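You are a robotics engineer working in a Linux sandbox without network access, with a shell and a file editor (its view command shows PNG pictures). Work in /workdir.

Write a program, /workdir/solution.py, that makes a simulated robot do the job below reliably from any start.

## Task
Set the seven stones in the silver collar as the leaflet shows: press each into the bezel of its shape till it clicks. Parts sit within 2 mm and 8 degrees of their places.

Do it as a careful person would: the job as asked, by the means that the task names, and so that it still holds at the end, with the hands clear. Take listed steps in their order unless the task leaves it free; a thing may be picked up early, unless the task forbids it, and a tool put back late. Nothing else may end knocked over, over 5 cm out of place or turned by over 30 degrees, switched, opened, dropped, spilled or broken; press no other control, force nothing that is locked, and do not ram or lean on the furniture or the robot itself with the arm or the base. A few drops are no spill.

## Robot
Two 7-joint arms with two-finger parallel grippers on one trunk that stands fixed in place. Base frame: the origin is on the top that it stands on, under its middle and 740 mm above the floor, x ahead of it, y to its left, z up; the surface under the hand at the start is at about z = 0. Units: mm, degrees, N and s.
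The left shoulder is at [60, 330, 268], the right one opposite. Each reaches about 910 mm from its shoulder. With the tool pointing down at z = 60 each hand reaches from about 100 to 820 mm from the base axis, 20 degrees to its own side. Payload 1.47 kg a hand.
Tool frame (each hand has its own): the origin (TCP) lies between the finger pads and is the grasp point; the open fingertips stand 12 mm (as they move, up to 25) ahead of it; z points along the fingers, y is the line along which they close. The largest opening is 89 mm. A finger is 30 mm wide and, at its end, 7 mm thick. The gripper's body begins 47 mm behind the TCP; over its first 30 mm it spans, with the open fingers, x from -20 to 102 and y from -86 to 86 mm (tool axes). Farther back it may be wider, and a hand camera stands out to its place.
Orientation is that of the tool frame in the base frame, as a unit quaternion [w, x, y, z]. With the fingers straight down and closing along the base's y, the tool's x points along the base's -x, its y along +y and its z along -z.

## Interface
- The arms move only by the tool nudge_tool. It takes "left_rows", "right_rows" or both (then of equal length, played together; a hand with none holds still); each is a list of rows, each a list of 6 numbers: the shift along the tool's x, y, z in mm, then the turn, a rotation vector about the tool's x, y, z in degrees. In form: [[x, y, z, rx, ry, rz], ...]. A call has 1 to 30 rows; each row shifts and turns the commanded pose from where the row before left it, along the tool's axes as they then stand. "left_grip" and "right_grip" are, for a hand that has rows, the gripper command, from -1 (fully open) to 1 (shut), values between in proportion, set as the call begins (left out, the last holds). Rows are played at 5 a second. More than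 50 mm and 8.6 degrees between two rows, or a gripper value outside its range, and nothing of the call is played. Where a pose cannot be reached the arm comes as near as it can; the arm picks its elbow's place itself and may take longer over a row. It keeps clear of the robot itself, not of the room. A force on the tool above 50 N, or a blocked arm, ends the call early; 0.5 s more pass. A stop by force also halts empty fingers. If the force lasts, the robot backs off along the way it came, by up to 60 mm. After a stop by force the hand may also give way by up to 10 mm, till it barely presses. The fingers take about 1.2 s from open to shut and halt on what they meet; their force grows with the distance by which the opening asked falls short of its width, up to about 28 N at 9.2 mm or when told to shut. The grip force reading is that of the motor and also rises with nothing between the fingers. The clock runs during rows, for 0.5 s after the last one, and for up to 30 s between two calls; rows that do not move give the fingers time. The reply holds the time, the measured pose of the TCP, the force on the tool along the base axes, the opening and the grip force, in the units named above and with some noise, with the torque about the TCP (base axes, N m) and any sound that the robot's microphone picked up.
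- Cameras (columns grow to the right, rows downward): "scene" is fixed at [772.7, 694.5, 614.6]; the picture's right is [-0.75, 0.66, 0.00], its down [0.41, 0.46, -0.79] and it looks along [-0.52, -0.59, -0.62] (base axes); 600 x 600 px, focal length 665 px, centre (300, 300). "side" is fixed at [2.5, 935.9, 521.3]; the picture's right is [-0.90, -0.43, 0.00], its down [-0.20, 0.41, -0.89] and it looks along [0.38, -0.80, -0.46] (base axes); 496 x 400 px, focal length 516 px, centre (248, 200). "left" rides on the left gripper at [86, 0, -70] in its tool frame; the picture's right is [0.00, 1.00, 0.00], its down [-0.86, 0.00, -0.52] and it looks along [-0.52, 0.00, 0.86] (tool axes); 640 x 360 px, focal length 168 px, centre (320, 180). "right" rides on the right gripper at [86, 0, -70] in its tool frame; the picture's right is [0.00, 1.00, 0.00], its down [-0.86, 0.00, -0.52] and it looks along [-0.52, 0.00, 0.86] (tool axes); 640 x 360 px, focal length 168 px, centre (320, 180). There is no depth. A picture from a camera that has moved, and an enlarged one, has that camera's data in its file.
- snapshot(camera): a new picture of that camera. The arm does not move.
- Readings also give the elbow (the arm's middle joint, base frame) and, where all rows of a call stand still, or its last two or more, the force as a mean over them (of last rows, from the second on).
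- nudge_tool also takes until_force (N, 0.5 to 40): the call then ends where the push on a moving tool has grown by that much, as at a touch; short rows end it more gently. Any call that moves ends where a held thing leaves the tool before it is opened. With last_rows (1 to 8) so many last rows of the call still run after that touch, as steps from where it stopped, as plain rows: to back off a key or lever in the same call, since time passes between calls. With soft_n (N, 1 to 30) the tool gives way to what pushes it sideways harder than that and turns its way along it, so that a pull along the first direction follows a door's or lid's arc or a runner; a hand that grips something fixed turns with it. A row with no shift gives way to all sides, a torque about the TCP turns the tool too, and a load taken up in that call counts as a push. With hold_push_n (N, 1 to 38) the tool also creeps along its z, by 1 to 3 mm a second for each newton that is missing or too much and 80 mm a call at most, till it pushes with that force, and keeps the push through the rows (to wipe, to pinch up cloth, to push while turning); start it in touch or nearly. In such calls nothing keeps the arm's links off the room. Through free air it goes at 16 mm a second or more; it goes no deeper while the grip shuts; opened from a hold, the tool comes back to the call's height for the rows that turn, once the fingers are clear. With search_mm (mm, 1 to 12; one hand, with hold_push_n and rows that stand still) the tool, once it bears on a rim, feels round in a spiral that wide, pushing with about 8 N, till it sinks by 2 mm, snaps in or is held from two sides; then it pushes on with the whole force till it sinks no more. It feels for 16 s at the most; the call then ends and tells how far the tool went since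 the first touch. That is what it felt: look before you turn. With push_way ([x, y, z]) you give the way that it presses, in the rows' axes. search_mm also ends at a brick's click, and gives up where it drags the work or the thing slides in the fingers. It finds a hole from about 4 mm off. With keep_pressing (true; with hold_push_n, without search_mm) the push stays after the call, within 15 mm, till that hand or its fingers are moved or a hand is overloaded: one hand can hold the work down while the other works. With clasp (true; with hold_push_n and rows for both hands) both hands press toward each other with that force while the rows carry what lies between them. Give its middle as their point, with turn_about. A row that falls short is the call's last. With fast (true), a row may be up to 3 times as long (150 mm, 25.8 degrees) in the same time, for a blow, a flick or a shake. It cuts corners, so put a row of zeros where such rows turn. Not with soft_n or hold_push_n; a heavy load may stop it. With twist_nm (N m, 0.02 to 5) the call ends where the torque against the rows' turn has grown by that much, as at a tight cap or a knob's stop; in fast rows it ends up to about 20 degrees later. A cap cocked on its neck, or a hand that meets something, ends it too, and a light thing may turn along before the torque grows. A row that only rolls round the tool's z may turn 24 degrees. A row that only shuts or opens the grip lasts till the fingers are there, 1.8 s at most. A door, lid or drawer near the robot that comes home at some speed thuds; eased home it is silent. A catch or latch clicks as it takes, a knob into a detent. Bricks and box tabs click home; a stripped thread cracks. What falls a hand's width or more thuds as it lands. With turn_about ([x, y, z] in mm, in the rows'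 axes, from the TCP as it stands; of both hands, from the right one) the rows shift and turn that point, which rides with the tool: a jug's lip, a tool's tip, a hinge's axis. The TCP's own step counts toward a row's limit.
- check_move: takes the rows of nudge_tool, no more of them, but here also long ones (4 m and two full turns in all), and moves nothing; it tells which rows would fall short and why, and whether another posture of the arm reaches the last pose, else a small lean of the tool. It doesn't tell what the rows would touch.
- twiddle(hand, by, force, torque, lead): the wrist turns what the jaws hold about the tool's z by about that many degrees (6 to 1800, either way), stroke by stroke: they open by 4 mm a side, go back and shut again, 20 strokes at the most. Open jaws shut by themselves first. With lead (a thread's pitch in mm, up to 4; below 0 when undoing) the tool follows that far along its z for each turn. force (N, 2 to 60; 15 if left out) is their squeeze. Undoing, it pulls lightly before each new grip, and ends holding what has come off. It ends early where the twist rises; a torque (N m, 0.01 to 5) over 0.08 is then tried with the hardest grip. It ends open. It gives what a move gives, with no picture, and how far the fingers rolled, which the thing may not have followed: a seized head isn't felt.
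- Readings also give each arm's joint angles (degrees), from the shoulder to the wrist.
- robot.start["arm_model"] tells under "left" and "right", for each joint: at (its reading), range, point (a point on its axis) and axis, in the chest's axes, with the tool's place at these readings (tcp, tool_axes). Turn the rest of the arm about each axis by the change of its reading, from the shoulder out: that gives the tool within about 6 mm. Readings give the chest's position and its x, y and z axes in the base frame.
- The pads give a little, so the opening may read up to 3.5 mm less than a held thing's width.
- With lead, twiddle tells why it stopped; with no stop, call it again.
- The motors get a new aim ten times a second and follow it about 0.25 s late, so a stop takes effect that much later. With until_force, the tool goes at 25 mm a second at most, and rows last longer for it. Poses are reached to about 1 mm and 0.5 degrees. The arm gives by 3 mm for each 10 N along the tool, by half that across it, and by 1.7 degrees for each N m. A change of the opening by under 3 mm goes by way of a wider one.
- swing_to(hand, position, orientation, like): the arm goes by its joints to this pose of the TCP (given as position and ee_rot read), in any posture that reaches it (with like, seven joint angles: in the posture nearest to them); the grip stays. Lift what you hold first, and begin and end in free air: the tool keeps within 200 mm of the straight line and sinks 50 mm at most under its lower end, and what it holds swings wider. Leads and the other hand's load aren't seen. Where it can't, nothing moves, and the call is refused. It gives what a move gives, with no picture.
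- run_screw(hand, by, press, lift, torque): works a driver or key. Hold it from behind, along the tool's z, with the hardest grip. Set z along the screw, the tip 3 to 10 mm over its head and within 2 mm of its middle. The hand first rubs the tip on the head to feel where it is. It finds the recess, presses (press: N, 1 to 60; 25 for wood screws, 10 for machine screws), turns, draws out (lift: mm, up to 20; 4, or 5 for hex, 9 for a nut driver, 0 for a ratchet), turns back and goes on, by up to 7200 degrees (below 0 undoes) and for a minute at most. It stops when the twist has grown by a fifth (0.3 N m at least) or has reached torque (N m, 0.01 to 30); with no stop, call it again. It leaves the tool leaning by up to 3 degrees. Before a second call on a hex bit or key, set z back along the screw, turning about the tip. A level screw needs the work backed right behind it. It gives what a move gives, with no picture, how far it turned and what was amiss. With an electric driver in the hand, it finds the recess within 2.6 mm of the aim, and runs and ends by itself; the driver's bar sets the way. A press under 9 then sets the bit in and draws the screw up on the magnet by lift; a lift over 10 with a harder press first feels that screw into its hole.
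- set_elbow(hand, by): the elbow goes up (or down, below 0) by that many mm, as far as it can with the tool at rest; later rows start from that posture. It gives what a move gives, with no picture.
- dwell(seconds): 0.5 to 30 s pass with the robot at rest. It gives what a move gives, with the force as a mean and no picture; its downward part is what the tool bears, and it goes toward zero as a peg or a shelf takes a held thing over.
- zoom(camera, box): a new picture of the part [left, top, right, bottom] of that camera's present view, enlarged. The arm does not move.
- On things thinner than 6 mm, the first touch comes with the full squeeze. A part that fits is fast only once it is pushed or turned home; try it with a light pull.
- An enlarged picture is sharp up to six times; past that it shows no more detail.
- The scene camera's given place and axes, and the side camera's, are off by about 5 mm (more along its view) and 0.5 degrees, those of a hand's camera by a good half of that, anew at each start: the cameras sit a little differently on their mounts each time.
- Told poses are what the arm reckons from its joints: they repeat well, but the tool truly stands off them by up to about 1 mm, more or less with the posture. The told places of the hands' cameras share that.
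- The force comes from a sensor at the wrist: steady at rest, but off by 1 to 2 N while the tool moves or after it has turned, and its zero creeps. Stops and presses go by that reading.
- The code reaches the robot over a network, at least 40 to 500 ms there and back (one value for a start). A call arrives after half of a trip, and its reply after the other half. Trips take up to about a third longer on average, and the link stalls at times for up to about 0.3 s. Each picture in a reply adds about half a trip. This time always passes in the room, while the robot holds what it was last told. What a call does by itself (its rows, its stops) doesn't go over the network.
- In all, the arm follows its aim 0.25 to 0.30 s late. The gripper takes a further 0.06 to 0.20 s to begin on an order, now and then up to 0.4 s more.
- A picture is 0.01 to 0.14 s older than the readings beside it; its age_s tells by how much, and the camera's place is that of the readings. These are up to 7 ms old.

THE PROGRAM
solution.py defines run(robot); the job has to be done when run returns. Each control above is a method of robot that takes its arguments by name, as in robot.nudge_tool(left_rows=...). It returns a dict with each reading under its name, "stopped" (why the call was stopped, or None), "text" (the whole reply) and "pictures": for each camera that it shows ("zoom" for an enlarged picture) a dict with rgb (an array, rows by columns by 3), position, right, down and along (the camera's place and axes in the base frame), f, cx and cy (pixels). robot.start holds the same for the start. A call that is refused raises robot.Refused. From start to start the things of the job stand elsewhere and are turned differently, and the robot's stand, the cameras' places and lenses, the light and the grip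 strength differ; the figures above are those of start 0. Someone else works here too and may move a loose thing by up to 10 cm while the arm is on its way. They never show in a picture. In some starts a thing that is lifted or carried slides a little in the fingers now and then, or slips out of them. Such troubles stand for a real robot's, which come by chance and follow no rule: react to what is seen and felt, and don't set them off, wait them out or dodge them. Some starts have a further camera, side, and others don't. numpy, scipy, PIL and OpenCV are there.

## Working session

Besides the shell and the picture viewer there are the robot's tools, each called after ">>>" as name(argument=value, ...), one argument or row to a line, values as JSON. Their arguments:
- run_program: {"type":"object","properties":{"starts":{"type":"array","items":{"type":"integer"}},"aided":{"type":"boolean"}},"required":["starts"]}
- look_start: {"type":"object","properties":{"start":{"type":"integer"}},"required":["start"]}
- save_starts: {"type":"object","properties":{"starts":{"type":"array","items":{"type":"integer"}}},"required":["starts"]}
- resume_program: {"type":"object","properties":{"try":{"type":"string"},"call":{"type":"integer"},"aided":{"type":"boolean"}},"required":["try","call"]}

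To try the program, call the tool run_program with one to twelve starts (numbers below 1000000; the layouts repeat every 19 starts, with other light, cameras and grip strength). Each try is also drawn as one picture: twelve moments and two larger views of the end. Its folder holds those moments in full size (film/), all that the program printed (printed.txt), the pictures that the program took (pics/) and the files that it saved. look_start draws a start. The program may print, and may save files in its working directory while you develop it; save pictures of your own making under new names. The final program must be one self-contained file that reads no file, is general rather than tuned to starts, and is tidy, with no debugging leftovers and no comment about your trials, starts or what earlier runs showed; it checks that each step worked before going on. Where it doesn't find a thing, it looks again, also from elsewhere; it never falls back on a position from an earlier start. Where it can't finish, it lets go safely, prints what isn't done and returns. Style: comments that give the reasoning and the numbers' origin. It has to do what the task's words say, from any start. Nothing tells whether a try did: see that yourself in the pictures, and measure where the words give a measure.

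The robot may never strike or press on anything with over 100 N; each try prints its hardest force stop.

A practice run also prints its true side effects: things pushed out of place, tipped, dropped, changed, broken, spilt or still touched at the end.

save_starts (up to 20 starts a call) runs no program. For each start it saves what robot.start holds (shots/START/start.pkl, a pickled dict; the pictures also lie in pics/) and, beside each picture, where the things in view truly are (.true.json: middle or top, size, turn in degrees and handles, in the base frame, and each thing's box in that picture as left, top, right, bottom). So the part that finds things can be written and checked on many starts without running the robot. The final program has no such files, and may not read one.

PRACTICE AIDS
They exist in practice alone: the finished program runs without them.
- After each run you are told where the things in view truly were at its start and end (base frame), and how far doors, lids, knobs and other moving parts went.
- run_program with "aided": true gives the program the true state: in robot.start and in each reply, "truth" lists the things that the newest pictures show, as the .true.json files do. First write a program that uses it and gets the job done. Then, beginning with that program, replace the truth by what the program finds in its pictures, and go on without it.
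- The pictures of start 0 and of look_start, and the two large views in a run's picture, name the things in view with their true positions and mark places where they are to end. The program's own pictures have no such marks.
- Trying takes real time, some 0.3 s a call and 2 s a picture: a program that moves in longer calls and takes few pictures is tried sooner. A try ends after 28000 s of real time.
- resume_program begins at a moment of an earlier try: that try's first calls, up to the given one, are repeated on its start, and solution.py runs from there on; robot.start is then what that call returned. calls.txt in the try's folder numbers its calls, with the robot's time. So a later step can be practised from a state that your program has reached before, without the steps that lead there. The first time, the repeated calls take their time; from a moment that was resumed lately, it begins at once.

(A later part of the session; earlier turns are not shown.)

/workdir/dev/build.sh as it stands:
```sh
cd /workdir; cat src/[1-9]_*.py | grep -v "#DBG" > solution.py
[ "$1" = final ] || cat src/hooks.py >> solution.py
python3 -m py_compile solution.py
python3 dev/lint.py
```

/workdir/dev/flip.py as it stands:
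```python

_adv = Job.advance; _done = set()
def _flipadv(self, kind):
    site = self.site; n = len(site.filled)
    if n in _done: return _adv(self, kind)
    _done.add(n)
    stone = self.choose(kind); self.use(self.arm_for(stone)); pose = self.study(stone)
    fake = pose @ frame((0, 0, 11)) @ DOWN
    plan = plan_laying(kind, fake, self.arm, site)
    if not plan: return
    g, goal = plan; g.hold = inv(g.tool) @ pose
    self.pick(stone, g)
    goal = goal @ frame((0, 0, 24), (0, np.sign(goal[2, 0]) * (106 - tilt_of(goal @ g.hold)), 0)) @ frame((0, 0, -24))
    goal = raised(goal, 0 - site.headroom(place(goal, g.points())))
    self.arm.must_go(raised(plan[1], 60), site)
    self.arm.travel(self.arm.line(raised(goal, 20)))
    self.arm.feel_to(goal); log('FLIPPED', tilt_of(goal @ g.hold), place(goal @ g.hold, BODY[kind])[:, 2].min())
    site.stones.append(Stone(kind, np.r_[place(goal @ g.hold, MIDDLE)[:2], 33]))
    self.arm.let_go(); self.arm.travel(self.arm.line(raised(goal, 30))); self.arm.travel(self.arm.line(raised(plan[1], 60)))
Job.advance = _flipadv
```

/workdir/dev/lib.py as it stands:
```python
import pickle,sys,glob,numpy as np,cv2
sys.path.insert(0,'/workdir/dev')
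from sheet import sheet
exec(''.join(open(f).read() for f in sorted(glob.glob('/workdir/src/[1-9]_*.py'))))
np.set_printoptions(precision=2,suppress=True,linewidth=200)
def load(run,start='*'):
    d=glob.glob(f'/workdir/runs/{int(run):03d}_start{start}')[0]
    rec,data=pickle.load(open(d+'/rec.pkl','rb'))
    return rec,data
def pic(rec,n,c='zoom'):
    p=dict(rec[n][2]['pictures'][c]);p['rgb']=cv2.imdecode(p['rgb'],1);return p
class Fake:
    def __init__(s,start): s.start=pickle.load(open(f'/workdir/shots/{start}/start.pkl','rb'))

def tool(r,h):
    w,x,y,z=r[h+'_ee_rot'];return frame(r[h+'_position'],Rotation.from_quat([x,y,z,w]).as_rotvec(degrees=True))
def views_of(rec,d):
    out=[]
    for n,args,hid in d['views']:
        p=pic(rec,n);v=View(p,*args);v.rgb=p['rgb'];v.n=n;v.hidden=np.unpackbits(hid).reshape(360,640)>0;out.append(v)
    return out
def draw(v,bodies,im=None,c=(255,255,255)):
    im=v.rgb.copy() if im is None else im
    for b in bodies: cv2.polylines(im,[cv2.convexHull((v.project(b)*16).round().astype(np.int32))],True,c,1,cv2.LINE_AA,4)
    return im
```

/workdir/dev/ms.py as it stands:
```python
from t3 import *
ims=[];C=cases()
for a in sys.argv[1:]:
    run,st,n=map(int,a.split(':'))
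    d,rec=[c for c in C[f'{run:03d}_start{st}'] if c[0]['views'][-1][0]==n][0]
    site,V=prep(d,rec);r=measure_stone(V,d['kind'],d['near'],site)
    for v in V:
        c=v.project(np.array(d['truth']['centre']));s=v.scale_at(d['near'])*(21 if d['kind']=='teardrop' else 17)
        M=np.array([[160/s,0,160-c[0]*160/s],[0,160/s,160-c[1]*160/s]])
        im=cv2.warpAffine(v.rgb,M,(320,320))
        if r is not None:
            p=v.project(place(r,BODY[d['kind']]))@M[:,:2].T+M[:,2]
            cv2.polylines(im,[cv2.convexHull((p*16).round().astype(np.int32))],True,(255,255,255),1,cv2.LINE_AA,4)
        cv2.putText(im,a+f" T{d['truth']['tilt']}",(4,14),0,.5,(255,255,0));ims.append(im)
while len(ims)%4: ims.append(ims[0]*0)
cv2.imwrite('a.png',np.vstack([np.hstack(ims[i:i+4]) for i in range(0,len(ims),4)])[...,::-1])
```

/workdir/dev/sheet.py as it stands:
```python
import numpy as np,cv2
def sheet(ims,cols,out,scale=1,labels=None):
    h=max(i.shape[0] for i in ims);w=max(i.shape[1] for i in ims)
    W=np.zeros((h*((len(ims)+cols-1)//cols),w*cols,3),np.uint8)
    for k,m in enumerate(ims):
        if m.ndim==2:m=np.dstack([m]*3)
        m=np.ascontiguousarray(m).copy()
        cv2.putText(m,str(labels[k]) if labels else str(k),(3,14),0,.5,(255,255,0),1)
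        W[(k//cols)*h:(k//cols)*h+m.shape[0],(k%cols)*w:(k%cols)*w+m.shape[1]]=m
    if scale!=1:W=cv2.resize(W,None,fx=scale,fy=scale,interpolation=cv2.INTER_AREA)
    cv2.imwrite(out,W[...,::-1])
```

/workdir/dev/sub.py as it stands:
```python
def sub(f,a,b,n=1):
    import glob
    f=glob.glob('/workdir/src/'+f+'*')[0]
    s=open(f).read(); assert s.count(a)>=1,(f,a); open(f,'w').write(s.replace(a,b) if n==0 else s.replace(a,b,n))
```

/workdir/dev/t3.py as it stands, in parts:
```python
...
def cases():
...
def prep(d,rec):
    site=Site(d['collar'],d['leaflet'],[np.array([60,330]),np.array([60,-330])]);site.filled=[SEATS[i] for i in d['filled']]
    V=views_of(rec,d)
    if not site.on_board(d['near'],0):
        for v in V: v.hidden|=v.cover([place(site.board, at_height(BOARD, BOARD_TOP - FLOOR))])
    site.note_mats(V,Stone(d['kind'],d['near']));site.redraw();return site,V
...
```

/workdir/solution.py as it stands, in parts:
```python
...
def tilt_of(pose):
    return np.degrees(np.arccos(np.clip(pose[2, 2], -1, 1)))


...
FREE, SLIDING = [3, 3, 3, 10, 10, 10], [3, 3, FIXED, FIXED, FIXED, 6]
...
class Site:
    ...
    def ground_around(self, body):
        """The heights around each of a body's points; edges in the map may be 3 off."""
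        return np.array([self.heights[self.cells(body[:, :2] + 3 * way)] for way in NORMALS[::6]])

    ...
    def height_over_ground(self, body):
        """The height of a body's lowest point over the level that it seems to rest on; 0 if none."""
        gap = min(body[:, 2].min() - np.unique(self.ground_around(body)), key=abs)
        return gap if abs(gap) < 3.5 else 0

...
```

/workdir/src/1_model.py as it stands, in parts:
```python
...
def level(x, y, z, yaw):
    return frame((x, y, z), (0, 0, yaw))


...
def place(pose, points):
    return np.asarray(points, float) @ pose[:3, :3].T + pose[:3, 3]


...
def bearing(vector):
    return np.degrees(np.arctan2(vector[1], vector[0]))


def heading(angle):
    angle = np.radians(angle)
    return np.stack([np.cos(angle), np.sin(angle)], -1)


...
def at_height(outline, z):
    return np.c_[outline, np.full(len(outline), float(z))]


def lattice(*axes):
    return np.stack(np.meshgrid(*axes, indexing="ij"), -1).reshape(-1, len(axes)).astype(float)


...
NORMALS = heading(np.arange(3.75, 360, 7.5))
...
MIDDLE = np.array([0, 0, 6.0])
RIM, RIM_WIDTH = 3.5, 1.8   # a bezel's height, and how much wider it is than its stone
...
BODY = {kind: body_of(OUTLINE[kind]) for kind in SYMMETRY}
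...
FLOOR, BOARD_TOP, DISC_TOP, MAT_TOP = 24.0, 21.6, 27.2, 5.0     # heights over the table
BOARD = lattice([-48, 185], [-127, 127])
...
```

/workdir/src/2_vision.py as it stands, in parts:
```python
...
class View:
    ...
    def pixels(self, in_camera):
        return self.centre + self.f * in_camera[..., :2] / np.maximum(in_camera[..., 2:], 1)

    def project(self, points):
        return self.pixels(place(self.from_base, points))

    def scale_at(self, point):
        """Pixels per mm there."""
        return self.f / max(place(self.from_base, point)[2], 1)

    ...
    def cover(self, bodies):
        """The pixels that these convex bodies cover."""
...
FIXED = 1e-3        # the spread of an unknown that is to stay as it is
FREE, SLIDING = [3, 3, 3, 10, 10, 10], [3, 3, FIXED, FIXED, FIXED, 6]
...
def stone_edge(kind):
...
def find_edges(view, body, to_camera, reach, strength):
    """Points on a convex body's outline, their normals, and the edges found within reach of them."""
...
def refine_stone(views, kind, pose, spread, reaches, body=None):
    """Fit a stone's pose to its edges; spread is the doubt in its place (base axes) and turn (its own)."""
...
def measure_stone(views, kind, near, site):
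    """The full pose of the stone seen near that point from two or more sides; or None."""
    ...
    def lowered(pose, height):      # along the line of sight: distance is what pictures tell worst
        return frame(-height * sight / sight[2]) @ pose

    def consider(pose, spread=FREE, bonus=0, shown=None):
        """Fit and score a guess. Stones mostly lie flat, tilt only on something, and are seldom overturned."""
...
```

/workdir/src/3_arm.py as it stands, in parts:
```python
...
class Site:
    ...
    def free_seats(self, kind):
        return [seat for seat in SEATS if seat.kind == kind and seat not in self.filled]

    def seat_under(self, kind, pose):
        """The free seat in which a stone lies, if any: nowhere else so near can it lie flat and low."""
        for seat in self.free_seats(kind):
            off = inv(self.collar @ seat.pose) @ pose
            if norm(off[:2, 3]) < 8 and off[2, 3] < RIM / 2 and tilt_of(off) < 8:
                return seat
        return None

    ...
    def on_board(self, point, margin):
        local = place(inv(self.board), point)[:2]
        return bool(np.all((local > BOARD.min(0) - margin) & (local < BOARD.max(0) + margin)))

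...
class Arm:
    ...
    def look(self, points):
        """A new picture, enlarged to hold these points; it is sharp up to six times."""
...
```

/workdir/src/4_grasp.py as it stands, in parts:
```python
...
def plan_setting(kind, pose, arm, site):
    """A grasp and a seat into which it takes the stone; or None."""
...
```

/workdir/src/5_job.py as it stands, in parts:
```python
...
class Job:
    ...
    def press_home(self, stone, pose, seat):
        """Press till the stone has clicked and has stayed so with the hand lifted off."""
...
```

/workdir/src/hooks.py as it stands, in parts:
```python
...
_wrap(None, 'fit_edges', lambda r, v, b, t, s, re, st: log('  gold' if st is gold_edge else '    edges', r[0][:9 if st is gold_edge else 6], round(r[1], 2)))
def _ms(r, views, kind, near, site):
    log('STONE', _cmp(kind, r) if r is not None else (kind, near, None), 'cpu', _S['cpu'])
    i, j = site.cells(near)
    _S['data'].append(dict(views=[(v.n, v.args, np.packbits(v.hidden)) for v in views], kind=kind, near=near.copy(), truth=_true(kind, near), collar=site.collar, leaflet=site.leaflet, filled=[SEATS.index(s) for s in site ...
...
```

```bash
cd /workdir/dev; python3 - <<'EOF'
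from sub import sub
sub('2','''        if tilt_of(pose) > 70:
            bonus = -.12
        elif spread is FREE and site.ground_around(body).max() < body[:, 2].min() + 1.5:
''','''        foot = body[:, 2].min() - site.height_over_ground(body)
        if tilt_of(pose) > 45:
            bonus = -.12
        elif spread is FREE and site.ground_around(body).max() < foot + 1.5:
''')
EOF
timeout 570 python3 t3.py; python3 ms.py 7:6:397 17:13:1055;  bash build.sh; cat flip.py >> ../solution.py
```

```text
007_start6 390 round NONE [346.0, -28.0, 34.0] 21 112/92/t0 64/56/t0 61/61/t6
07:6:397 ro [-0.3 -1.  -0.8] 0 T 21 dy 0 67/59/t0 66/95/t22 65/90/t158
12:14:120 ov [ 0.6  0.1 -0.1] 25 T 25 dy -4 96/96/t25 96/96/t25 46/81/t157
17:12:683 ov [-0.2 -0.8 -0.6] 127 T 122 dy 0 67/81/t127 66/85/t127 64/56/t0
17:12:691 ov [-1.7  0.1  1. ] 0 T 122 dy 0 67/59/t0 65/88/t123 52/74/t59
17:13:254 ov [ 0.8 -0.2  0. ] 22 T 22 dy -4 91/91/t22 91/91/t22 61/53/t0
17:13:1055 ro [-1.   0.4  1.4] 17 T 166 dy 0 95/95/t17 93/93/t17 74/66/t0
19:15:579 sq [-0.1 -1.   0.7] 23 T 18 dy 1 92/92/t23 91/91/t23 71/91/t156
019_start15 788 square NONE [340.0, -99.0, 30.0] 180 76/88/t178 49/75/t7 43/65/t22
19:15:797 sq [-0.6 -0.2  3.5] 0 T 180 dy 0 78/70/t0 70/62/t0 62/74/t178
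019_start15 844 square NONE [389.0, -30.0, 33.0] 180 78/70/t0 70/62/t0 62/74/t178
19:15:923 sq [ 0.7 -0.4  0.9] 99 T 90 dy 0 45/62/t99 41/61/t82 40/32/t0
019_start15 1276 round NONE [409.0, -34.0, 33.0] 180 88/80/t0 62/88/t10 56/93/t171
360 [0.72 0.16 1.75 0.36]
```

View /workdir/dev/a.png

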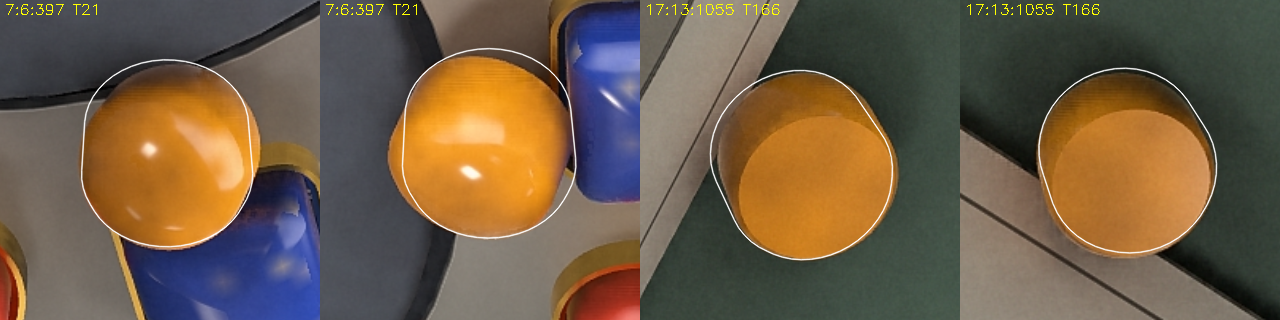

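```bash
cd /workdir/dev; python3 - <<'EOF'
from sub import sub
sub('2','bonus = -.2','bonus = -.15')
EOF
bash build.sh; cat flip.py >> ../solution.py
```

```text
(no output)
```

>>> run_program(
  starts=[16,18],
  aided=true,
)

```text
start 16: the program ran to its end; ended at 1199 s after 904 calls; force stops 0; side effects: none; picture: runs/020_start16/film.png
truly, at the start (base frame, mm): teardrop stone middle [315.0, -80.0, 10.0], turned -156.0 degrees; oval stone middle [381.0, 344.0, 11.0], turned -74.0 degrees; oval stone middle [445.0, -181.0, 6.0], turned -166.0 degrees; square stone middle [500.0, 342.0, 6.0], turned -94.0 degrees; square stone middle [295.0, -221.0, 11.0], turned 56.0 degrees; round stone middle [338.0, 396.0, 11.0], turned -8.0 degrees; round stone middle [161.0, 272.0, 6.0], turned 65.0 degrees; leaflet middle [607.0, 62.0, 133.0], turned -96.0 degrees; silver collar middle [363.0, 70.0, 25.0], turned -90.0 degrees; beige stone mat middle [310.0, -157.0, 3.0], turned -82.0 degrees; beige stone mat middle [344.0, 328.0, 3.0], turned -89.0 degrees
truly, at the end (base frame, mm): teardrop stone middle [297.0, 62.0, 31.0], turned -86.0 degrees; oval stone middle [315.0, 22.0, 31.0], turned -85.0 degrees; oval stone middle [307.0, 103.0, 31.0], turned -84.0 degrees; square stone middle [333.0, 132.0, 31.0], turned -83.0 degrees; square stone middle [345.0, -1.0, 31.0], turned 95.0 degrees; round stone middle [364.0, 144.0, 31.0], turned 147.0 degrees; round stone middle [377.0, -8.0, 31.0], turned 53.0 degrees; beige stone mat middle [344.0, 328.0, 3.0], turned -89.0 degrees
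Trying again: the right arm did not get there (out of reach).
Trying again: the oval stone is not where it was expected.
Trying again: the oval stone is not where it was expected.
Trying again: the oval stone is not where it was expected.
Trying again: the square stone has not clicked.
Trying again: the square stone's outline is unclear.
Trying again: the square stone is no longer in the fingers.
Trying again: the square stone's outline is unclear.
Trying again: the square stone stays on its bezel's rim.
Trying again: the square stone is not where it was expected.
Trying again: the square stone is no longer in the fingers.
Trying again: the square stone is not where it was expected.
Trying again: the round stone is not where it was expected.
Trying again: the round stone is not where it was expected.
All seven stones are set.

start 18: the program ran to its end; ended at 821 s after 627 calls; force stops 0; side effects: none; picture: runs/020_start18/film.png
truly, at the start (base frame, mm): teardrop stone middle [438.0, -283.0, 6.0], turned 110.0 degrees; oval stone middle [208.0, 284.0, 6.0], turned 6.0 degrees; oval stone middle [334.0, -385.0, 6.0], turned 69.0 degrees; square stone middle [417.0, 240.0, 11.0], turned -39.0 degrees; square stone middle [368.0, -182.0, 11.0], turned -177.0 degrees; round stone middle [350.0, 184.0, 11.0], turned 124.0 degrees; round stone middle [122.0, 214.0, 6.0], turned -146.0 degrees; leaflet middle [603.0, -128.0, 133.0], turned -97.0 degrees; silver collar middle [363.0, -30.0, 25.0], turned -90.0 degrees; beige stone mat middle [305.0, -243.0, 3.0], turned -102.0 degrees; beige stone mat middle [357.0, 180.0, 3.0], turned -93.0 degrees
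truly, at the end (base frame, mm): teardrop stone middle [297.0, -28.0, 31.0], turned -92.0 degrees; oval stone middle [311.0, 13.0, 31.0], turned 89.0 degrees; oval stone middle [310.0, -69.0, 31.0], turned -91.0 degrees; square stone middle [340.0, 39.0, 31.0], turned 179.0 degrees; square stone middle [337.0, -95.0, 31.0], turned 179.0 degrees; round stone middle [369.0, -105.0, 31.0], turned -154.0 degrees; round stone middle [372.0, 47.0, 31.0], turned -86.0 degrees
Trying again: the oval stone is not where it was expected.
Trying again: the square stone is no longer in the fingers.
Trying again: the round stone is not where it was expected.
Trying again: the left arm did not get there (out of reach).
All seven stones are set.
```

```bash
cd /workdir; dev/sp 20 16 | sed 's/, \[.*//; s/, roll.*//' | tr '\n' ';' | sed 's/;\[[0-9]*\] PLAN/ >/g' | tr ';' '\n'; for s in 16 18; do grep -B4 "advance the .* arm did not get" runs/020_start$s/log.txt | cut -c1-190; done
```

```text
[67] teardrop [315 -80 10] yaw -64 tilt 13 | dyaw 1 T 13  > lay right w 26 open 36 tt 22
[84] FLIPPED 106 27.200000762939453
[95] teardrop [380 67 38] yaw -178 tilt 90 | err [ 1 0 0] dyaw 90 T 90 
[109] teardrop [379 81 33 ] yaw 152 tilt 0 | err [ 1 -1 0 ] dyaw 0 T 0  > set right w 26 open 36 tt 0, 0
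[134] SET teardrop 0
[143] oval [ 445 -182 6 ] yaw 104 tilt 0 | err [ 0 -1 0 ] dyaw 0 T 0  > lay right w 19 open 29 tt 60
[159] FLIPPED 106 30.189367988422532
[170] oval [392 87 33] yaw -109 tilt 178 | err [ 1 0 0] dyaw 0 T 180  > lay right w 19 open 29 tt 60
[184] !! right arm did not get there out of reach
[202] oval [388 71 33] yaw -135 tilt 179 | err [ 1 0 0] dyaw 0 T 180  > lay right w 19 open 29 tt 60
[224] !! oval stone is not where it was expected
[232] oval [373 72 37] yaw 179 tilt 92 | err [ 1 0 0] dyaw 88 T 90 
[246] oval [373 87 33 ] yaw -6 tilt 0 | err [ 0 -1 0 ] dyaw 0 T 0  > set right w 19 open 29 tt 0, 1
[268] SET oval 1
[283] oval [381 343 11] yaw 16 tilt 0 | dyaw 0 T 0  > lay left w 19 open 29 tt 30
[297] FLIPPED 106 44.70109636660216
[303] !! oval stone is not where it was expected
[311] oval [366 71 33] yaw -37 tilt 179 | dyaw 0 T 180  > lay left w 19 open 29 tt 40
[329] !! oval stone is not where it was expected
[337] oval [387 89 37] yaw 89 tilt 88 | err [ 1 0 0] dyaw 88 T 90 
[351] oval [370 88 33 ] yaw 83 tilt 0 | dyaw 0 T 0  > set left w 19 open 29 tt 0, 2
[374] SET oval 2
[383] square [500 341 6 ] yaw 40 tilt 0 | dyaw 0 T 0  > lay left w 21 open 31 tt 60
[398] FLIPPED 106 32.781110008019255
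[409] square [387 51 33 ] yaw -2 tilt 0 | dyaw 0 T 180  > set left w 21 open 31 tt 0, 4
[441] !! square stone has not clicked
[450] square
[450] !! square stones outline is unclear
[458] square [340 1 33 ] yaw 44 tilt 0 | err [ 0 0 3 ] dyaw 0 T 180  > set left w 21 open 31 tt 0, 4
[491] !! square stone is no longer in the fingers
[501] square
[501] !! square stones outline is unclear
[509] square [342 -1 33 ] yaw 48 tilt 0 | err [ 0 0 3 ] dyaw 0 T 180  > set left w 21 open 31 tt 0, 4
[542] !! square stone stays on its bezels rim
[556] square [389 68 33] yaw 134 tilt 177 | err [ 0 -1 0] dyaw 0 T 180  > lay left w 27 open 37 tt 27
[630] !! square stone is not where it was expected
[638] square [386 78 37] yaw 59 tilt 89 | err [ 1 0 0] dyaw 10 T 90 
[652] square [371 77 33 ] yaw 3 tilt 0 | dyaw 0 T 0  > set left w 21 open 31 tt 0, 3
[674] SET square 3
[688] square [ 295 -221 11 ] yaw 10 tilt 0 | dyaw 0 T 0  > lay right w 27 open 37 tt 55
[705] !! square stone is not where it was expected
[714] square [ 290 -218 11 ] yaw 77 tilt 0 | dyaw 0 T 0  > set right w 21 open 31 tt 0, 4
[737] SET square 4
[753] round [202 222 6 ] yaw -3 tilt 0 | dyaw 0 T 0  > lay left w 18 open 28 tt 15
[776] round [390 71 33 ] yaw -2 tilt 0 | dyaw 0 T 0  > set left w 18 open 28 tt 0, 6
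[798] SET round 6
[808] round [338 396 11 ] yaw 4 tilt 0 | dyaw 0 T 0  > lay left w 18 open 28 tt 30
[824] FLIPPED 106 39.80626167806882
[830] !! round stone is not where it was expected
[838] round [373 70 33] yaw 0 tilt 178 | err [ 1 0 0] dyaw 0 T 180  > lay left w 18 open 28 tt 64
[861] round [391 67 36] yaw 9 tilt 93 | dyaw 0 T 90 
[875] round [393 49 33 ] yaw -3 tilt 0 | dyaw 0 T 0  > set left w 18 open 28 tt 0, 5
[897] SET round 5
[180 248s]    . nudge r 5  [377.6, 41.0, 73.2] F [0.1, 0.0, -0.2] w 20.0 q [11, 14, 30, 144, 138, 36, -166] 
[182 250s]    . nudge r 7  [384.1, 68.3, 75.8] F [-1.0, 0.0, 0.2] w 20.0 q [8, 52, 68, 102, 114, -53, -159] 
[183 251s]    . set_e r 0 {'by': 150} [384.3, 68.3, 76.2] F [-0.8, 0.0, 0.1] w 20.0 q [19, 40, 48, 99, 136, -42, -174] {'right': 'row 1'}
[184 252s]    . nudge r 7  [385.4, 80.2, 75.2] F [-1.1, 0.1, -0.1] w 20.0 q [27, 80, 80, 64, 100, -95, -176] {'right': 'row 4 (row 4: joint 6, 7 at its end (1 is at the'}
[184 252s] SETBACK in advance the right arm did not get there (out of reach)
```

```bash
cd /workdir/dev; timeout 570 python3 t3.py | grep "^20\|^020\|^[0-9]* "; python3 ms.py 20:16:409 20:16:450 20:16:458 20:16:509; grep -B5 -A3 "out of reach" ../runs/020_start18/log.txt | cut -c1-200; ./sp 20 18 | tail -12
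```

```text
20:16:409 sq [-0.4 -0.2  0.2] 0 T 180 dy 0 59/51/t0 45/67/t30 39/74/t136
020_start16 450 square NONE [340.0, 2.0, 30.0] 180 59/51/t0 45/67/t30 39/74/t136
20:16:458 sq [ 0.1 -0.7  3.5] 0 T 180 dy 0 78/70/t0 73/53/t0 66/78/t177
020_start16 501 square NONE [342.0, -1.0, 30.0] 180 78/70/t0 73/53/t0 66/78/t177
20:16:509 sq [ 0.9 -0.   3.5] 0 T 180 dy 0 84/76/t0 82/74/t0 76/56/t0
408 [0.73 0.17 2.94 0.35]
[506] round [350 183 11 ] yaw -8 tilt 0 | dyaw 0 T 0 
[507] PLAN lay left w 18 open 28 tt 60, [313, -24, 31, -44, -41, -43 ], [505, -45, 56, 45, -21, 20] 
[523] FLIPPED 106 34.23535136239951
[529] !! round stone is not where it was expected
[537] round [440 -24 33 ] yaw 0 tilt 0 | dyaw 0 T 0 
[538] PLAN set left w 18 open 28 tt 0, 6, roll, -2 
[559] SET round 6
[570] round [122 213 6 ] yaw 0 tilt 0 | dyaw 0 T 0 
[571] PLAN lay left w 18 open 28 tt 25, [133, -61, 31, 0, 0, 25 ], [484, -47, 60, 2, 0, 14] 
[596] round [389 -29 33 ] yaw -27 tilt 0 | dyaw 0 T 0 
[597] PLAN set left w 18 open 28 tt 0, 5, roll, 5 
[618] SET round 5
```

View /workdir/dev/a.png

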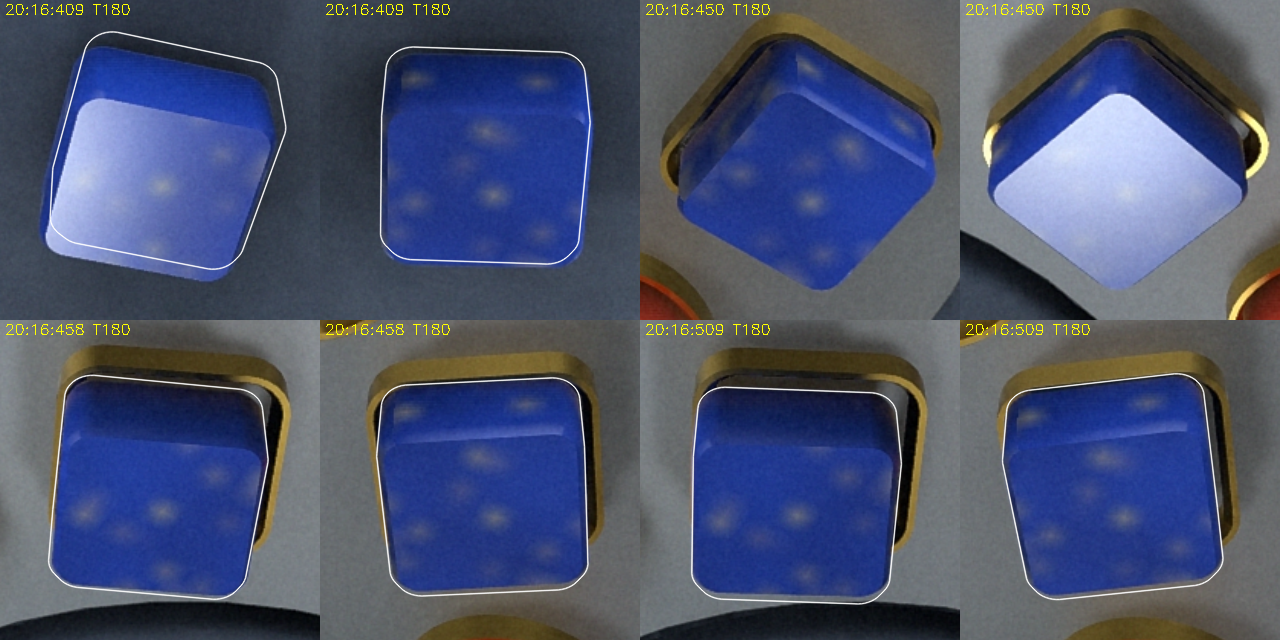

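```bash
cd /workdir/dev; python3 - <<'EOF'
from sub import sub
sub('2','''def measure_stone(views, kind, near, site):
    """The full pose of the stone seen near that point from two or more sides; or None."""''','''def measure_stone(views, kind, near, site, least_share):
    """The full pose of the stone seen near that point from two sides; None if too little of its outline fits."""''')
sub('2','if share > .45 else None\n\n\n\n' if False else '''BODY[kind]))) if share > .45 else None''','''BODY[kind]))) if share > least_share else None''')
sub('2','''    upright = consider(upright)
    for ground in grounds:
        flat = level(*place(upright, MIDDLE) - MIDDLE, bearing(upright[:, 0]))
        if abs(flat[2, 3] - ground) < 8:
            consider(lowered(flat, flat[2, 3] - ground), SLIDING, .08)
''','''    upright = consider(upright)
    flat = level(*place(upright, MIDDLE) - MIDDLE, bearing(upright[:, 0]))
    flats = [consider(lowered(flat, flat[2, 3] - ground), SLIDING, .08)
             for ground in grounds if abs(flat[2, 3] - ground) < 8]
''')
sub('2','for pose in (upright, consider(on_side), consider(overturned)):','for pose in (*flats, upright, consider(on_side), consider(overturned)):')
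sub('5','''        pose = measure_stone(views, stone.kind, stone.middle, site)
''','''        # Glare can spoil a view, so a middling fit is taken only once other sides have been tried.
        pose = measure_stone(views, stone.kind, stone.middle, site, .65 if stone.tries < 2 else .45)
''')
sub('3','''        """The free seat in which a stone lies, if any: nowhere else so near can it lie flat and low."""
        for seat in self.free_seats(kind):
            off = inv(self.collar @ seat.pose) @ pose
            if norm(off[:2, 3]) < 8 and off[2, 3] < RIM / 2 and tilt_of(off) < 8:
                return seat
''','''        """The free seat in or on which a stone lies, if any."""
        for seat in self.free_seats(kind):
            if norm((self.collar @ seat.pose - pose)[:2, 3]) < 8:
                return seat
''')
sub('5','''        seat = site.seat_under(kind, pose)
        if seat and stone.tries == 1:
            self.press_home(stone, pose, seat)
        elif plan := plan_setting(kind, pose, self.arm, site):''','''        # A stone that lies down in a bezel is pressed once more; else it gets a better look on the disc.
        seat = site.seat_under(kind, pose)
        if seat and stone.tries == 1 and pose[2, 3] < FLOOR + RIM / 2 and tilt_of(pose) < 8:
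            self.press_home(stone, pose, seat)
        elif not seat and (plan := plan_setting(kind, pose, self.arm, site)):''')
EOF
sed -i "s/d\['near'\],site)/d['near'],site,.65)/" t3.py ms.py; sed -i 's/def _ms(r, views, kind, near, site)/def _ms(r, views, kind, near, site, *a)/' ../src/hooks.py; timeout 570 python3 t3.py; bash build.sh
```

```text
007_start0 226 square NONE [335.0, 107.0, 30.0] 0 74/54/t0 74/74/t12 69/61/t0
007_start0 254 square NONE [335.0, 107.0, 30.0] 0 73/53/t0 67/59/t0 65/57/t0
007_start2 73 teardrop NONE [246.0, 121.0, 30.0] 0 81/61/t0 79/79/t7 78/78/t7
007_start2 277 square NONE [265.0, -96.0, 10.0] 19 63/63/t16 59/59/t18 55/81/t155
007_start6 390 round NONE [346.0, -28.0, 34.0] 21 112/92/t0 64/56/t0 61/61/t6
007_start6 397 round NONE [346.0, -28.0, 34.0] 21 67/59/t0 66/95/t22 65/90/t158
011_start1 287 round NONE [233.0, 219.0, 11.0] 0 71/63/t0 47/74/t172 40/61/t29
012_start10 170 square NONE [240.0, 235.0, 11.0] 0 69/61/t0 60/81/t7 49/87/t176
012_start10 177 square NONE [240.0, 235.0, 11.0] 0 68/60/t0 50/67/t5 49/66/t6
012_start10 186 square NONE [257.0, -217.0, 11.0] 0 62/54/t0 60/75/t7 53/84/t175
012_start10 246 square NONE [240.0, 235.0, 11.0] 0 68/60/t0 58/77/t8 45/77/t174
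012_start10 253 square NONE [240.0, 235.0, 11.0] 0 68/60/t0 51/67/t6 49/64/t6
012_start10 273 square NONE [240.0, 235.0, 11.0] 0 71/63/t0 60/79/t7 49/82/t175
12:14:120 ov [ 0.6  0.1 -0.1] 25 T 25 dy -4 96/96/t25 96/96/t25 46/81/t157
012_start14 228 square NONE [277.0, -376.0, 11.0] 0 67/59/t0 51/66/t6 45/62/t5
013_start11 146 square NONE [312.0, 306.0, 11.0] 0 70/62/t0 54/69/t5 50/65/t6
013_start9 232 square NONE [359.0, 203.0, 11.0] 0 69/61/t0 51/66/t7 48/65/t7
016_start5 194 square NONE [337.0, -127.0, 11.0] 0 72/64/t0 50/67/t8 23/55/t174
17:12:683 ov [-0.2 -0.8 -0.6] 127 T 122 dy 0 67/81/t127 66/85/t127 64/56/t0
017_start12 691 oval NONE [511.0, 123.0, 10.0] 122 67/59/t0 65/88/t123 52/74/t59
17:13:254 ov [ 0.8 -0.2  0. ] 22 T 22 dy -4 91/91/t22 91/91/t22 61/53/t0
017_start13 438 square NONE [386.0, -231.0, 11.0] 0 67/59/t0 31/66/t174 -0/49/t5
17:13:1055 ro [-1.   0.4  1.4] 17 T 166 dy 0 95/95/t17 93/93/t17 74/66/t0
19:15:579 sq [-0.1 -1.   0.7] 23 T 18 dy 1 92/92/t23 91/91/t23 72/91/t157
019_start15 788 square NONE [340.0, -99.0, 30.0] 180 77/89/t178 76/88/t178 54/75/t7
19:15:797 sq [-0.6 -0.2  3.5] 0 T 180 dy 0 78/70/t0 70/62/t0 62/74/t178
019_start15 844 square NONE [389.0, -30.0, 33.0] 180 78/70/t0 70/62/t0 62/74/t178
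019_start15 923 square NONE [392.0, -41.0, 37.0] 90 45/62/t99 41/61/t82 40/32/t0
019_start15 1276 round NONE [409.0, -34.0, 33.0] 180 88/80/t0 67/88/t10 59/83/t14
020_start16 450 square NONE [340.0, 2.0, 30.0] 180 81/95/t178 59/51/t0 45/67/t30
20:16:458 sq [ 0.1 -0.7  3.5] 0 T 180 dy 0 78/70/t0 73/53/t0 67/79/t178
020_start16 501 square NONE [342.0, -1.0, 30.0] 180 78/70/t0 73/53/t0 67/79/t178
20:16:509 sq [ 0.9 -0.   3.5] 0 T 180 dy 0 84/76/t0 82/74/t0 76/56/t0
389 [0.74 0.17 2.22 0.34]
```

```bash
cd /workdir/dev; python3 - <<'EOF'
from sub import sub
sub('5','''        # Glare can spoil a view, so a middling fit is taken only once other sides have been tried.
        pose = measure_stone(views, stone.kind, stone.middle, site, .65 if stone.tries < 2 else .45)
''','''        # Glare and mirroring can spoil a view, but a poor fit is taken only once other sides have been tried.
        pose = measure_stone(views, stone.kind, stone.middle, site, .5 if stone.tries < 2 else .35)
''')
EOF
sed -i "s/site,.65)/site,.5)/" t3.py ms.py; grep RECHECK ../runs/0{1[1-9],2*}*/log.txt | awk '{print $NF, $0}' | sort -n | head -16 | sed -E 's/np.float64//g; s/array\(\[[^]]*\]\)//; s/ +/ /g; s/..\/runs\///; s/\/log.txt//' | cut -c1-150
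```

```text
0.44 013_start7:[230 348s] RECHECK None 0.44
0.48 012_start14:[315 431s] RECHECK ((0.0), , 'square [269.68 3.97 51.7 ] yaw 45.4 tilt 0.0 | err [-1.32 -1.03 -0.3 ] dyaw 0.4 truetilt 0') 0.48
0.48 013_start3:[204 280s] RECHECK ((-0.0), , 'square [ 320.11 -114.25 52.1 ] yaw 44.8 tilt 0.1 | err [-0.89 0.75 0.1 ] dyaw -0.2 truetilt 0') 0.48
0.5 011_start2:[267 446s] RECHECK ((0.0), , 'round [189.68 168.98 6.3 ] yaw 15.6 tilt 0.0 | err [ 0.68 -0.02 0.3 ] dyaw 0.0 truetilt 0') 0.5
0.5 016_start5:[206 446s] RECHECK ((0.0), , 'square [319.86 -11.57 52.6 ] yaw 44.6 tilt 0.2 | err [-1.14 1.43 -0.4 ] dyaw -0.4 truetilt 0') 0.5
0.52 011_start1:[267 375s] RECHECK ((0.4), , 'square [ 220.7 -113.97 52.6 ] yaw 45.4 tilt 0.2 | err [-0.3 1.03 0.6 ] dyaw 0.4 truetilt 0') 0.52
0.52 013_start11:[158 263s] RECHECK ((0.0), , 'square [322.89 207.93 52.1 ] yaw 43.3 tilt 0.2 | err [-1.11 0.93 0.1 ] dyaw 0.3 truetilt 0') 0.52
0.52 013_start9:[213 320s] RECHECK ((0.0), , 'square [ 271.62 -113.73 52.2 ] yaw 45.4 tilt 0.1 | err [0.62 0.27 0.2 ] dyaw -0.6 truetilt 0') 0.52
0.52 013_start9:[324 477s] RECHECK ((0.0), , 'round [302.5 -88.69 52.9 ] yaw -0.4 tilt 0.5 | err [-0.5 0.31 -0.1 ] dyaw 0.0 truetilt 1') 0.52
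0.52 019_start15:[825 1220s] RECHECK ((-0.0), , 'square [321.87 -80.27 52.2 ] yaw 46.3 tilt 0.4 | err [-0.13 -0.27 3.2 ] dyaw 0.3 truetilt 179') 0.52
0.52 020_start16:[470 603s] RECHECK ((0.0), , 'square [319.44 22.41 51.7 ] yaw 44.4 tilt 0.2 | err [ 0.44 -0.59 3.7 ] dyaw 0.4 truetilt 180') 0.52
0.52 020_start16:[529 727s] RECHECK ((0.0), , 'square [323.3 15.87 51.89] yaw 47.4 tilt 0.2 | err [ 0.3 -0.13 2.89] dyaw -0.6 truetilt 180') 0.52
0.52 020_start16:[537 751s] RECHECK ((0.0), , 'square [324.97 16.18 51.5 ] yaw 48.6 tilt 0.3 | err [ 0.97 -0.82 3.5 ] dyaw -0.4 truetilt 179') 0.52
0.52 020_start16:[694 949s] RECHECK ((6.2), , 'square [ 294.99 -222.13 11.3 ] yaw 16.6 tilt 0.0 | err [-0.01 -1.13 0.3 ] dyaw 5.6 truetilt 0') 0.52
0.52 020_start18:[411 543s] RECHECK ((0.0), , 'square [ 322.55 -116.42 52.5 ] yaw 45.0 tilt 0.2 | err [ 0.55 -1.42 0.5 ] dyaw 0.0 truetilt 0') 0.52
0.52 020_start18:[487 640s] RECHECK ((0.0), , 'square [320.16 53.57 52. ] yaw 44.8 tilt 0.3 | err [-0.84 -1.43 -0. ] dyaw -0.2 truetilt 0') 0.52
```

```bash
cd /workdir/dev; cat > rs.py <<'EOF'
from lib import *
ims=[]
for a in sys.argv[1:]:
    run,st,n=map(int,a.split(':'));rec,data=load(run,st)
    d=[d for d in data if 'pose' in d and d['views'][-1][0]==n][0]
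    v=views_of(rec,d)[0];r,sh=refine_stone([v],d['kind'],d['pose'],SLIDING,(3,2,1.2,.7,.7))
    c=v.project(place(r,MIDDLE));s=v.scale_at(r[:3,3])*17;R=213
    M=np.array([[R/s,0,R-c[0]*R/s],[0,R/s,R-c[1]*R/s]])
    rgb=v.rgb.copy();rgb[v.hidden,0]=120
    im=cv2.warpAffine(rgb,M,(2*R,2*R))
    p=v.project(place(r,BODY[d['kind']]))@M[:,:2].T+M[:,2]
    cv2.polylines(im,[cv2.convexHull((p*16).round().astype(np.int32))],True,(255,255,255),1,cv2.LINE_AA,4)
    for t in find_edges(v,BODY[d['kind']],v.from_base@r,.7,stone_edge(d['kind']))[2]@M[:,:2].T+M[:,2]: cv2.circle(im,tuple(t.round().astype(int).tolist()),2,(0,255,0),-1)
    cv2.putText(im,a+f" {sh:.2f}",(4,14),0,.5,(255,255,0));ims.append(im)
while len(ims)%3: ims.append(ims[0]*0)
cv2.imwrite('a.png',np.vstack([np.hstack(ims[i:i+3]) for i in range(0,len(ims),3)])[...,::-1])
EOF
python3 rs.py 13:7:230 12:14:315 13:3:204 16:5:206 20:16:694 11:2:267
```

```text
(no output)
```

View /workdir/dev/a.png

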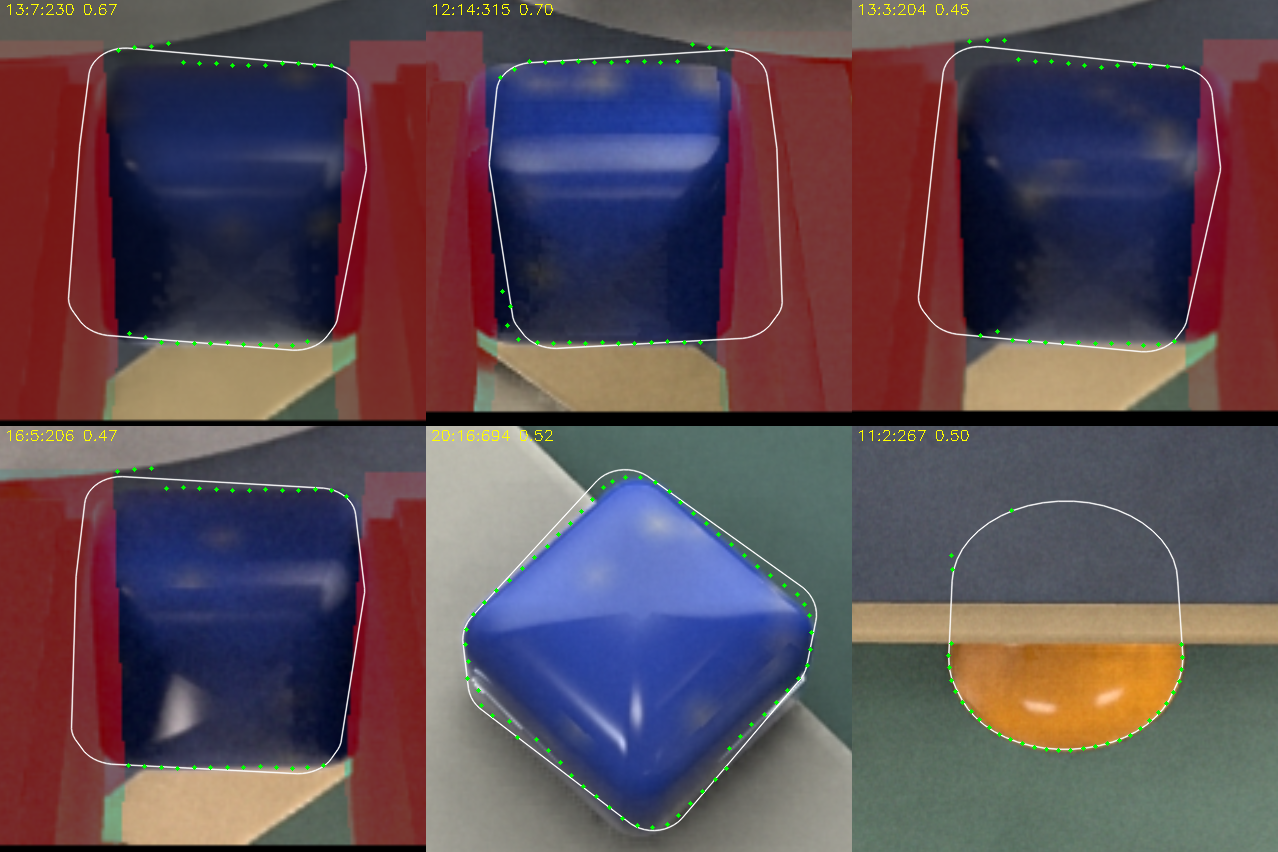

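```bash
cd /workdir/dev; cat > shape.py <<'EOF'
from t3 import *
import lib
kind=sys.argv[1]
L=[]
for k,cs in cases().items():
    for d,rec in cs:
        t=d['truth']
        if d['kind']==kind and (t['centre'][2]>32 or t['centre'][2]==6):
            site,V=prep(d,rec);r=measure_stone(V,kind,d['near'],site,.6)
            if r is not None and abs(tilt_of(r)-t['tilt'])<10: L.append((V,r,t['tilt']))
L=[l for l in L if l[2]>50][:14]+[l for l in L if l[2]<50][::2][:12]
print(len(L),[l[2] for l in L])
def body(h,r,wall,top,p):
    o=(h-r)*np.sign(NORMALS)+r*NORMALS
    dome=[at_height(o*c**p,wall+(top-wall)*s) for c,s in heading(np.arange(0,90,20))]
    return np.vstack([at_height(o,0)]+dome)
def score(x):
    b=body(*x);S=[]
    for V,r,t in L:
        p,s=refine_stone(V,kind,r,SLIDING if t==0 else [3,3,.15,10,10,10],(1.2,.7,.7),b)
        res=np.concatenate([((v.pixels(place(v.from_base@p,pts))-tg)*n).sum(1) for v in V for pts,n,tg in [find_edges(v,b,v.from_base@p,.7,stone_edge(kind))]])
        S.append(np.mean(np.exp(-(res/.25)**2)))
    return np.mean(S)
x=np.array([10.5,3,8.5,12.6,1.]);best=score(x);print(x,best)
for sc in (1,1,.5):
    for i,d in enumerate([.15,.6,.6,.3,.3]):
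        for sg in (-1,1):
            while True:
                y=x.copy();y[i]+=sg*d*sc;s=score(y)
                if s>best: x,best=y,s
                else: break
    print(x,best,flush=True)
EOF
timeout 575 python3 shape.py square
```

```text
26 [90, 180, 90, 180, 180, 180, 90, 180, 180, 90, 180, 90, 180, 90, 0, 0, 0, 0, 0, 0, 0, 0, 0, 0, 0, 0]
[10.5  3.   8.5 12.6  1. ] 0.6161069485111006
[10.35  3.    8.5  12.9   1.  ] 0.6586347701411668
[10.35  3.    8.5  12.9   1.  ] 0.6586347701411668
[10.35  2.7   8.5  12.9   1.  ] 0.6603889811614494
```

```bash
cd /workdir/dev; python3 - <<'EOF'
from sub import sub
sub('1','''# 21 wide, with corners of radius 3
        return 7.5 * np.sign(NORMALS) + 3 * NORMALS''','''# 20.7 wide, with rounded corners
        return 7.5 * np.sign(NORMALS) + 2.85 * NORMALS''')
sub('5','''        if not site.on_board(stone.middle, 0):
            for view in views:
                view.hidden |= view.cover([place(site.board, at_height(BOARD, BOARD_TOP - FLOOR))])
''','')
sub('5','''    def study(self, stone):''','''    def close_up(self, stone):
        """A picture of a loose stone. The board's top is higher than one on the table, so it may hide a part."""
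        view = self.arm.look(stone.middle + lattice([-20, 20], [-20, 20], [0]))
        if not self.site.on_board(stone.middle, 0):
            view.hidden |= view.cover([place(self.site.board, at_height(BOARD, BOARD_TOP - FLOOR))])
        return view

    def study(self, stone):''')
sub('5','''        around = lattice([-20, 20], [-20, 20], [0])
''','')
sub('5','stone.middle + 6 * around','stone.middle + lattice([-120, 120], [-120, 120], [0])')
sub('5','arm.look(stone.middle + around)','self.close_up(stone)',0)
sub('5','arm.look([stone.middle])','self.close_up(stone)')
EOF
cat > t6.py <<'EOF'
from lib import *
import os
f='rcases.pkl';C=pickle.load(open(f,'rb')) if os.path.exists(f) else {}
for d in sorted(glob.glob('/workdir/runs/*/rec.pkl')):
    k=d.split('/')[-2];r,s=k.split('_start')
    if k in C or int(r)<11: continue
    rec,data=load(r,s);C[k]=[(d,{n:rec[n] for n,_,_ in d['views']}) for d in data if 'pose' in d and d['truth'] and norm((d['tool']-d['pose'])[:3,3])<40]
pickle.dump(C,open(f,'wb'))
S={}
for k,L in C.items():
    for d,rec in L:
        if d['truth']['tilt']>90: continue
        v=views_of(rec,d)[0];kind=d['kind']
        r,sh=refine_stone([v],kind,d['pose'],SLIDING if kind=='teardrop' else SLIDING[:5]+[FIXED],(3,2,1.2,.7,.7))
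        S.setdefault(kind,[]).append([sh,*(d['tool'][:3,:3].T@(r-d['pose'])[:3,3])[:2]])
        if sh<.6 or abs(S[kind][-1][2])>.5: print(k,v.n,kind,np.array(S[kind][-1]))
for k,a in S.items(): a=np.array(a);print(k,len(a),a.mean(0),a.std(0),a.min(0),a.max(0))
EOF
timeout 500 python3 t6.py
```

```text
011_start1 131 oval [ 0.57 -0.1   0.64]
011_start1 162 oval [0.83 0.49 0.73]
011_start1 214 square [0.68 0.59 1.45]
011_start1 267 square [ 0.5  -0.15 -0.43]
011_start1 320 round [0.6  0.02 1.13]
011_start1 349 round [ 0.55 -0.04 -0.07]
011_start2 62 teardrop [ 0.84 -0.53  0.51]
011_start2 91 oval [ 0.52 -0.2   0.68]
011_start2 193 square [ 0.35 -0.23  1.19]
011_start8 164 oval [ 0.81 -0.04  1.02]
011_start8 216 square [ 0.93  0.53 -0.77]
012_start10 219 square [ 0.54 -0.33 -0.79]
012_start10 306 square [ 0.86 -0.25 -0.72]
012_start14 209 oval [ 0.93 -0.66  0.6 ]
012_start14 262 square [ 0.67 -0.28  0.77]
012_start14 315 square [ 0.93 -0.29  1.74]
012_start14 395 round [ 0.53  0.31 -0.29]
012_start17 84 teardrop [ 0.81 -0.42  0.81]
012_start17 113 oval [ 0.78 -0.65  0.93]
012_start17 177 square [ 0.54 -0.38 -0.31]
012_start17 229 square [ 0.89 -0.04 -1.02]
012_start17 279 round [ 0.53 -0.78 -0.27]
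012_start17 310 round [ 0.58 -0.38  0.02]
013_start11 63 teardrop [0.77 0.16 0.56]
013_start11 94 oval [ 0.65 -0.21  0.71]
013_start11 127 oval [0.7  0.47 0.68]
013_start11 158 square [ 0.96 -0.19 -1.01]
013_start11 216 round [0.84 0.17 0.6 ]
013_start3 68 teardrop [0.84 0.69 1.26]
013_start3 123 oval [ 0.87 -0.39  0.78]
013_start3 154 oval [ 0.84 -0.19  1.02]
013_start3 204 square [ 0.45  0.03 -1.11]
013_start3 237 square [0.97 0.27 0.94]
013_start3 289 round [ 0.78 -0.16  0.89]
013_start3 339 round [ 0.78 -0.14  0.74]
013_start4 204 oval [ 0.58 -0.16 -0.13]
013_start7 60 teardrop [ 0.73 -0.5  -0.5 ]
013_start7 112 oval [ 0.78 -0.37  0.98]
013_start7 198 square [ 0.93  0.13 -0.83]
013_start7 230 square [ 0.68  0.92 -1.16]
013_start7 255 square [0.63 0.84 1.34]
013_start9 80 teardrop [ 0.7  -0.39 -1.02]
013_start9 213 square [ 0.75 -0.2   0.53]
013_start9 273 round [ 0.81 -0.22  0.58]
013_start9 324 round [ 0.52 -0.45  0.09]
016_start5 108 teardrop [ 0.82  0.61 -0.69]
016_start5 206 square [ 0.57  0.45 -1.08]
016_start5 260 square [0.96 0.07 0.6 ]
016_start5 289 round [ 0.83  0.54 -1.14]
016_start5 321 round [ 0.73 -0.9  -0.59]
017_start12 742 oval [0.74 0.63 0.97]
017_start13 349 oval [ 0.61 -0.04  1.68]
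017_start13 450 square [ 0.5   0.53 -0.84]
017_start13 950 square [1.   0.22 0.87]
017_start13 1012 round [ 0.63 -0.07  0.72]
019_start15 363 oval [ 0.8  -0.14  1.08]
019_start15 672 square [ 0.85 -0.   -1.42]
019_start15 1231 round [ 0.8  -0.15  0.83]
019_start15 1335 round [0.91 0.38 1.63]
020_start16 364 oval [0.58 0.23 0.34]
020_start18 166 teardrop [0.97 0.58 0.53]
020_start18 243 oval [0.7  0.78 0.69]
020_start18 330 oval [ 0.97 -0.15  0.55]
020_start18 411 square [ 0.68 -0.1   1.34]
020_start18 487 square [ 0.83 -0.09  2.69]
020_start18 549 round [ 0.58 -0.37  0.27]
020_start18 608 round [ 0.8  -0.66  0.58]
teardrop 17 [0.81 0.1  0.12] [0.07 0.81 0.57] [ 0.7  -0.66 -1.02] [0.97 2.71 1.26]
oval 33 [ 0.77 -0.05  0.41] [0.13 0.43 0.51] [ 0.52 -1.   -0.49] [1.   0.82 1.68]
square 33 [0.78 0.04 0.08] [0.19 0.36 0.98] [ 0.35 -0.46 -1.42] [1.   0.92 2.69]
round 32 [ 0.71 -0.23  0.26] [0.11 0.36 0.51] [ 0.52 -0.9  -1.14] [0.91 0.54 1.63]
```

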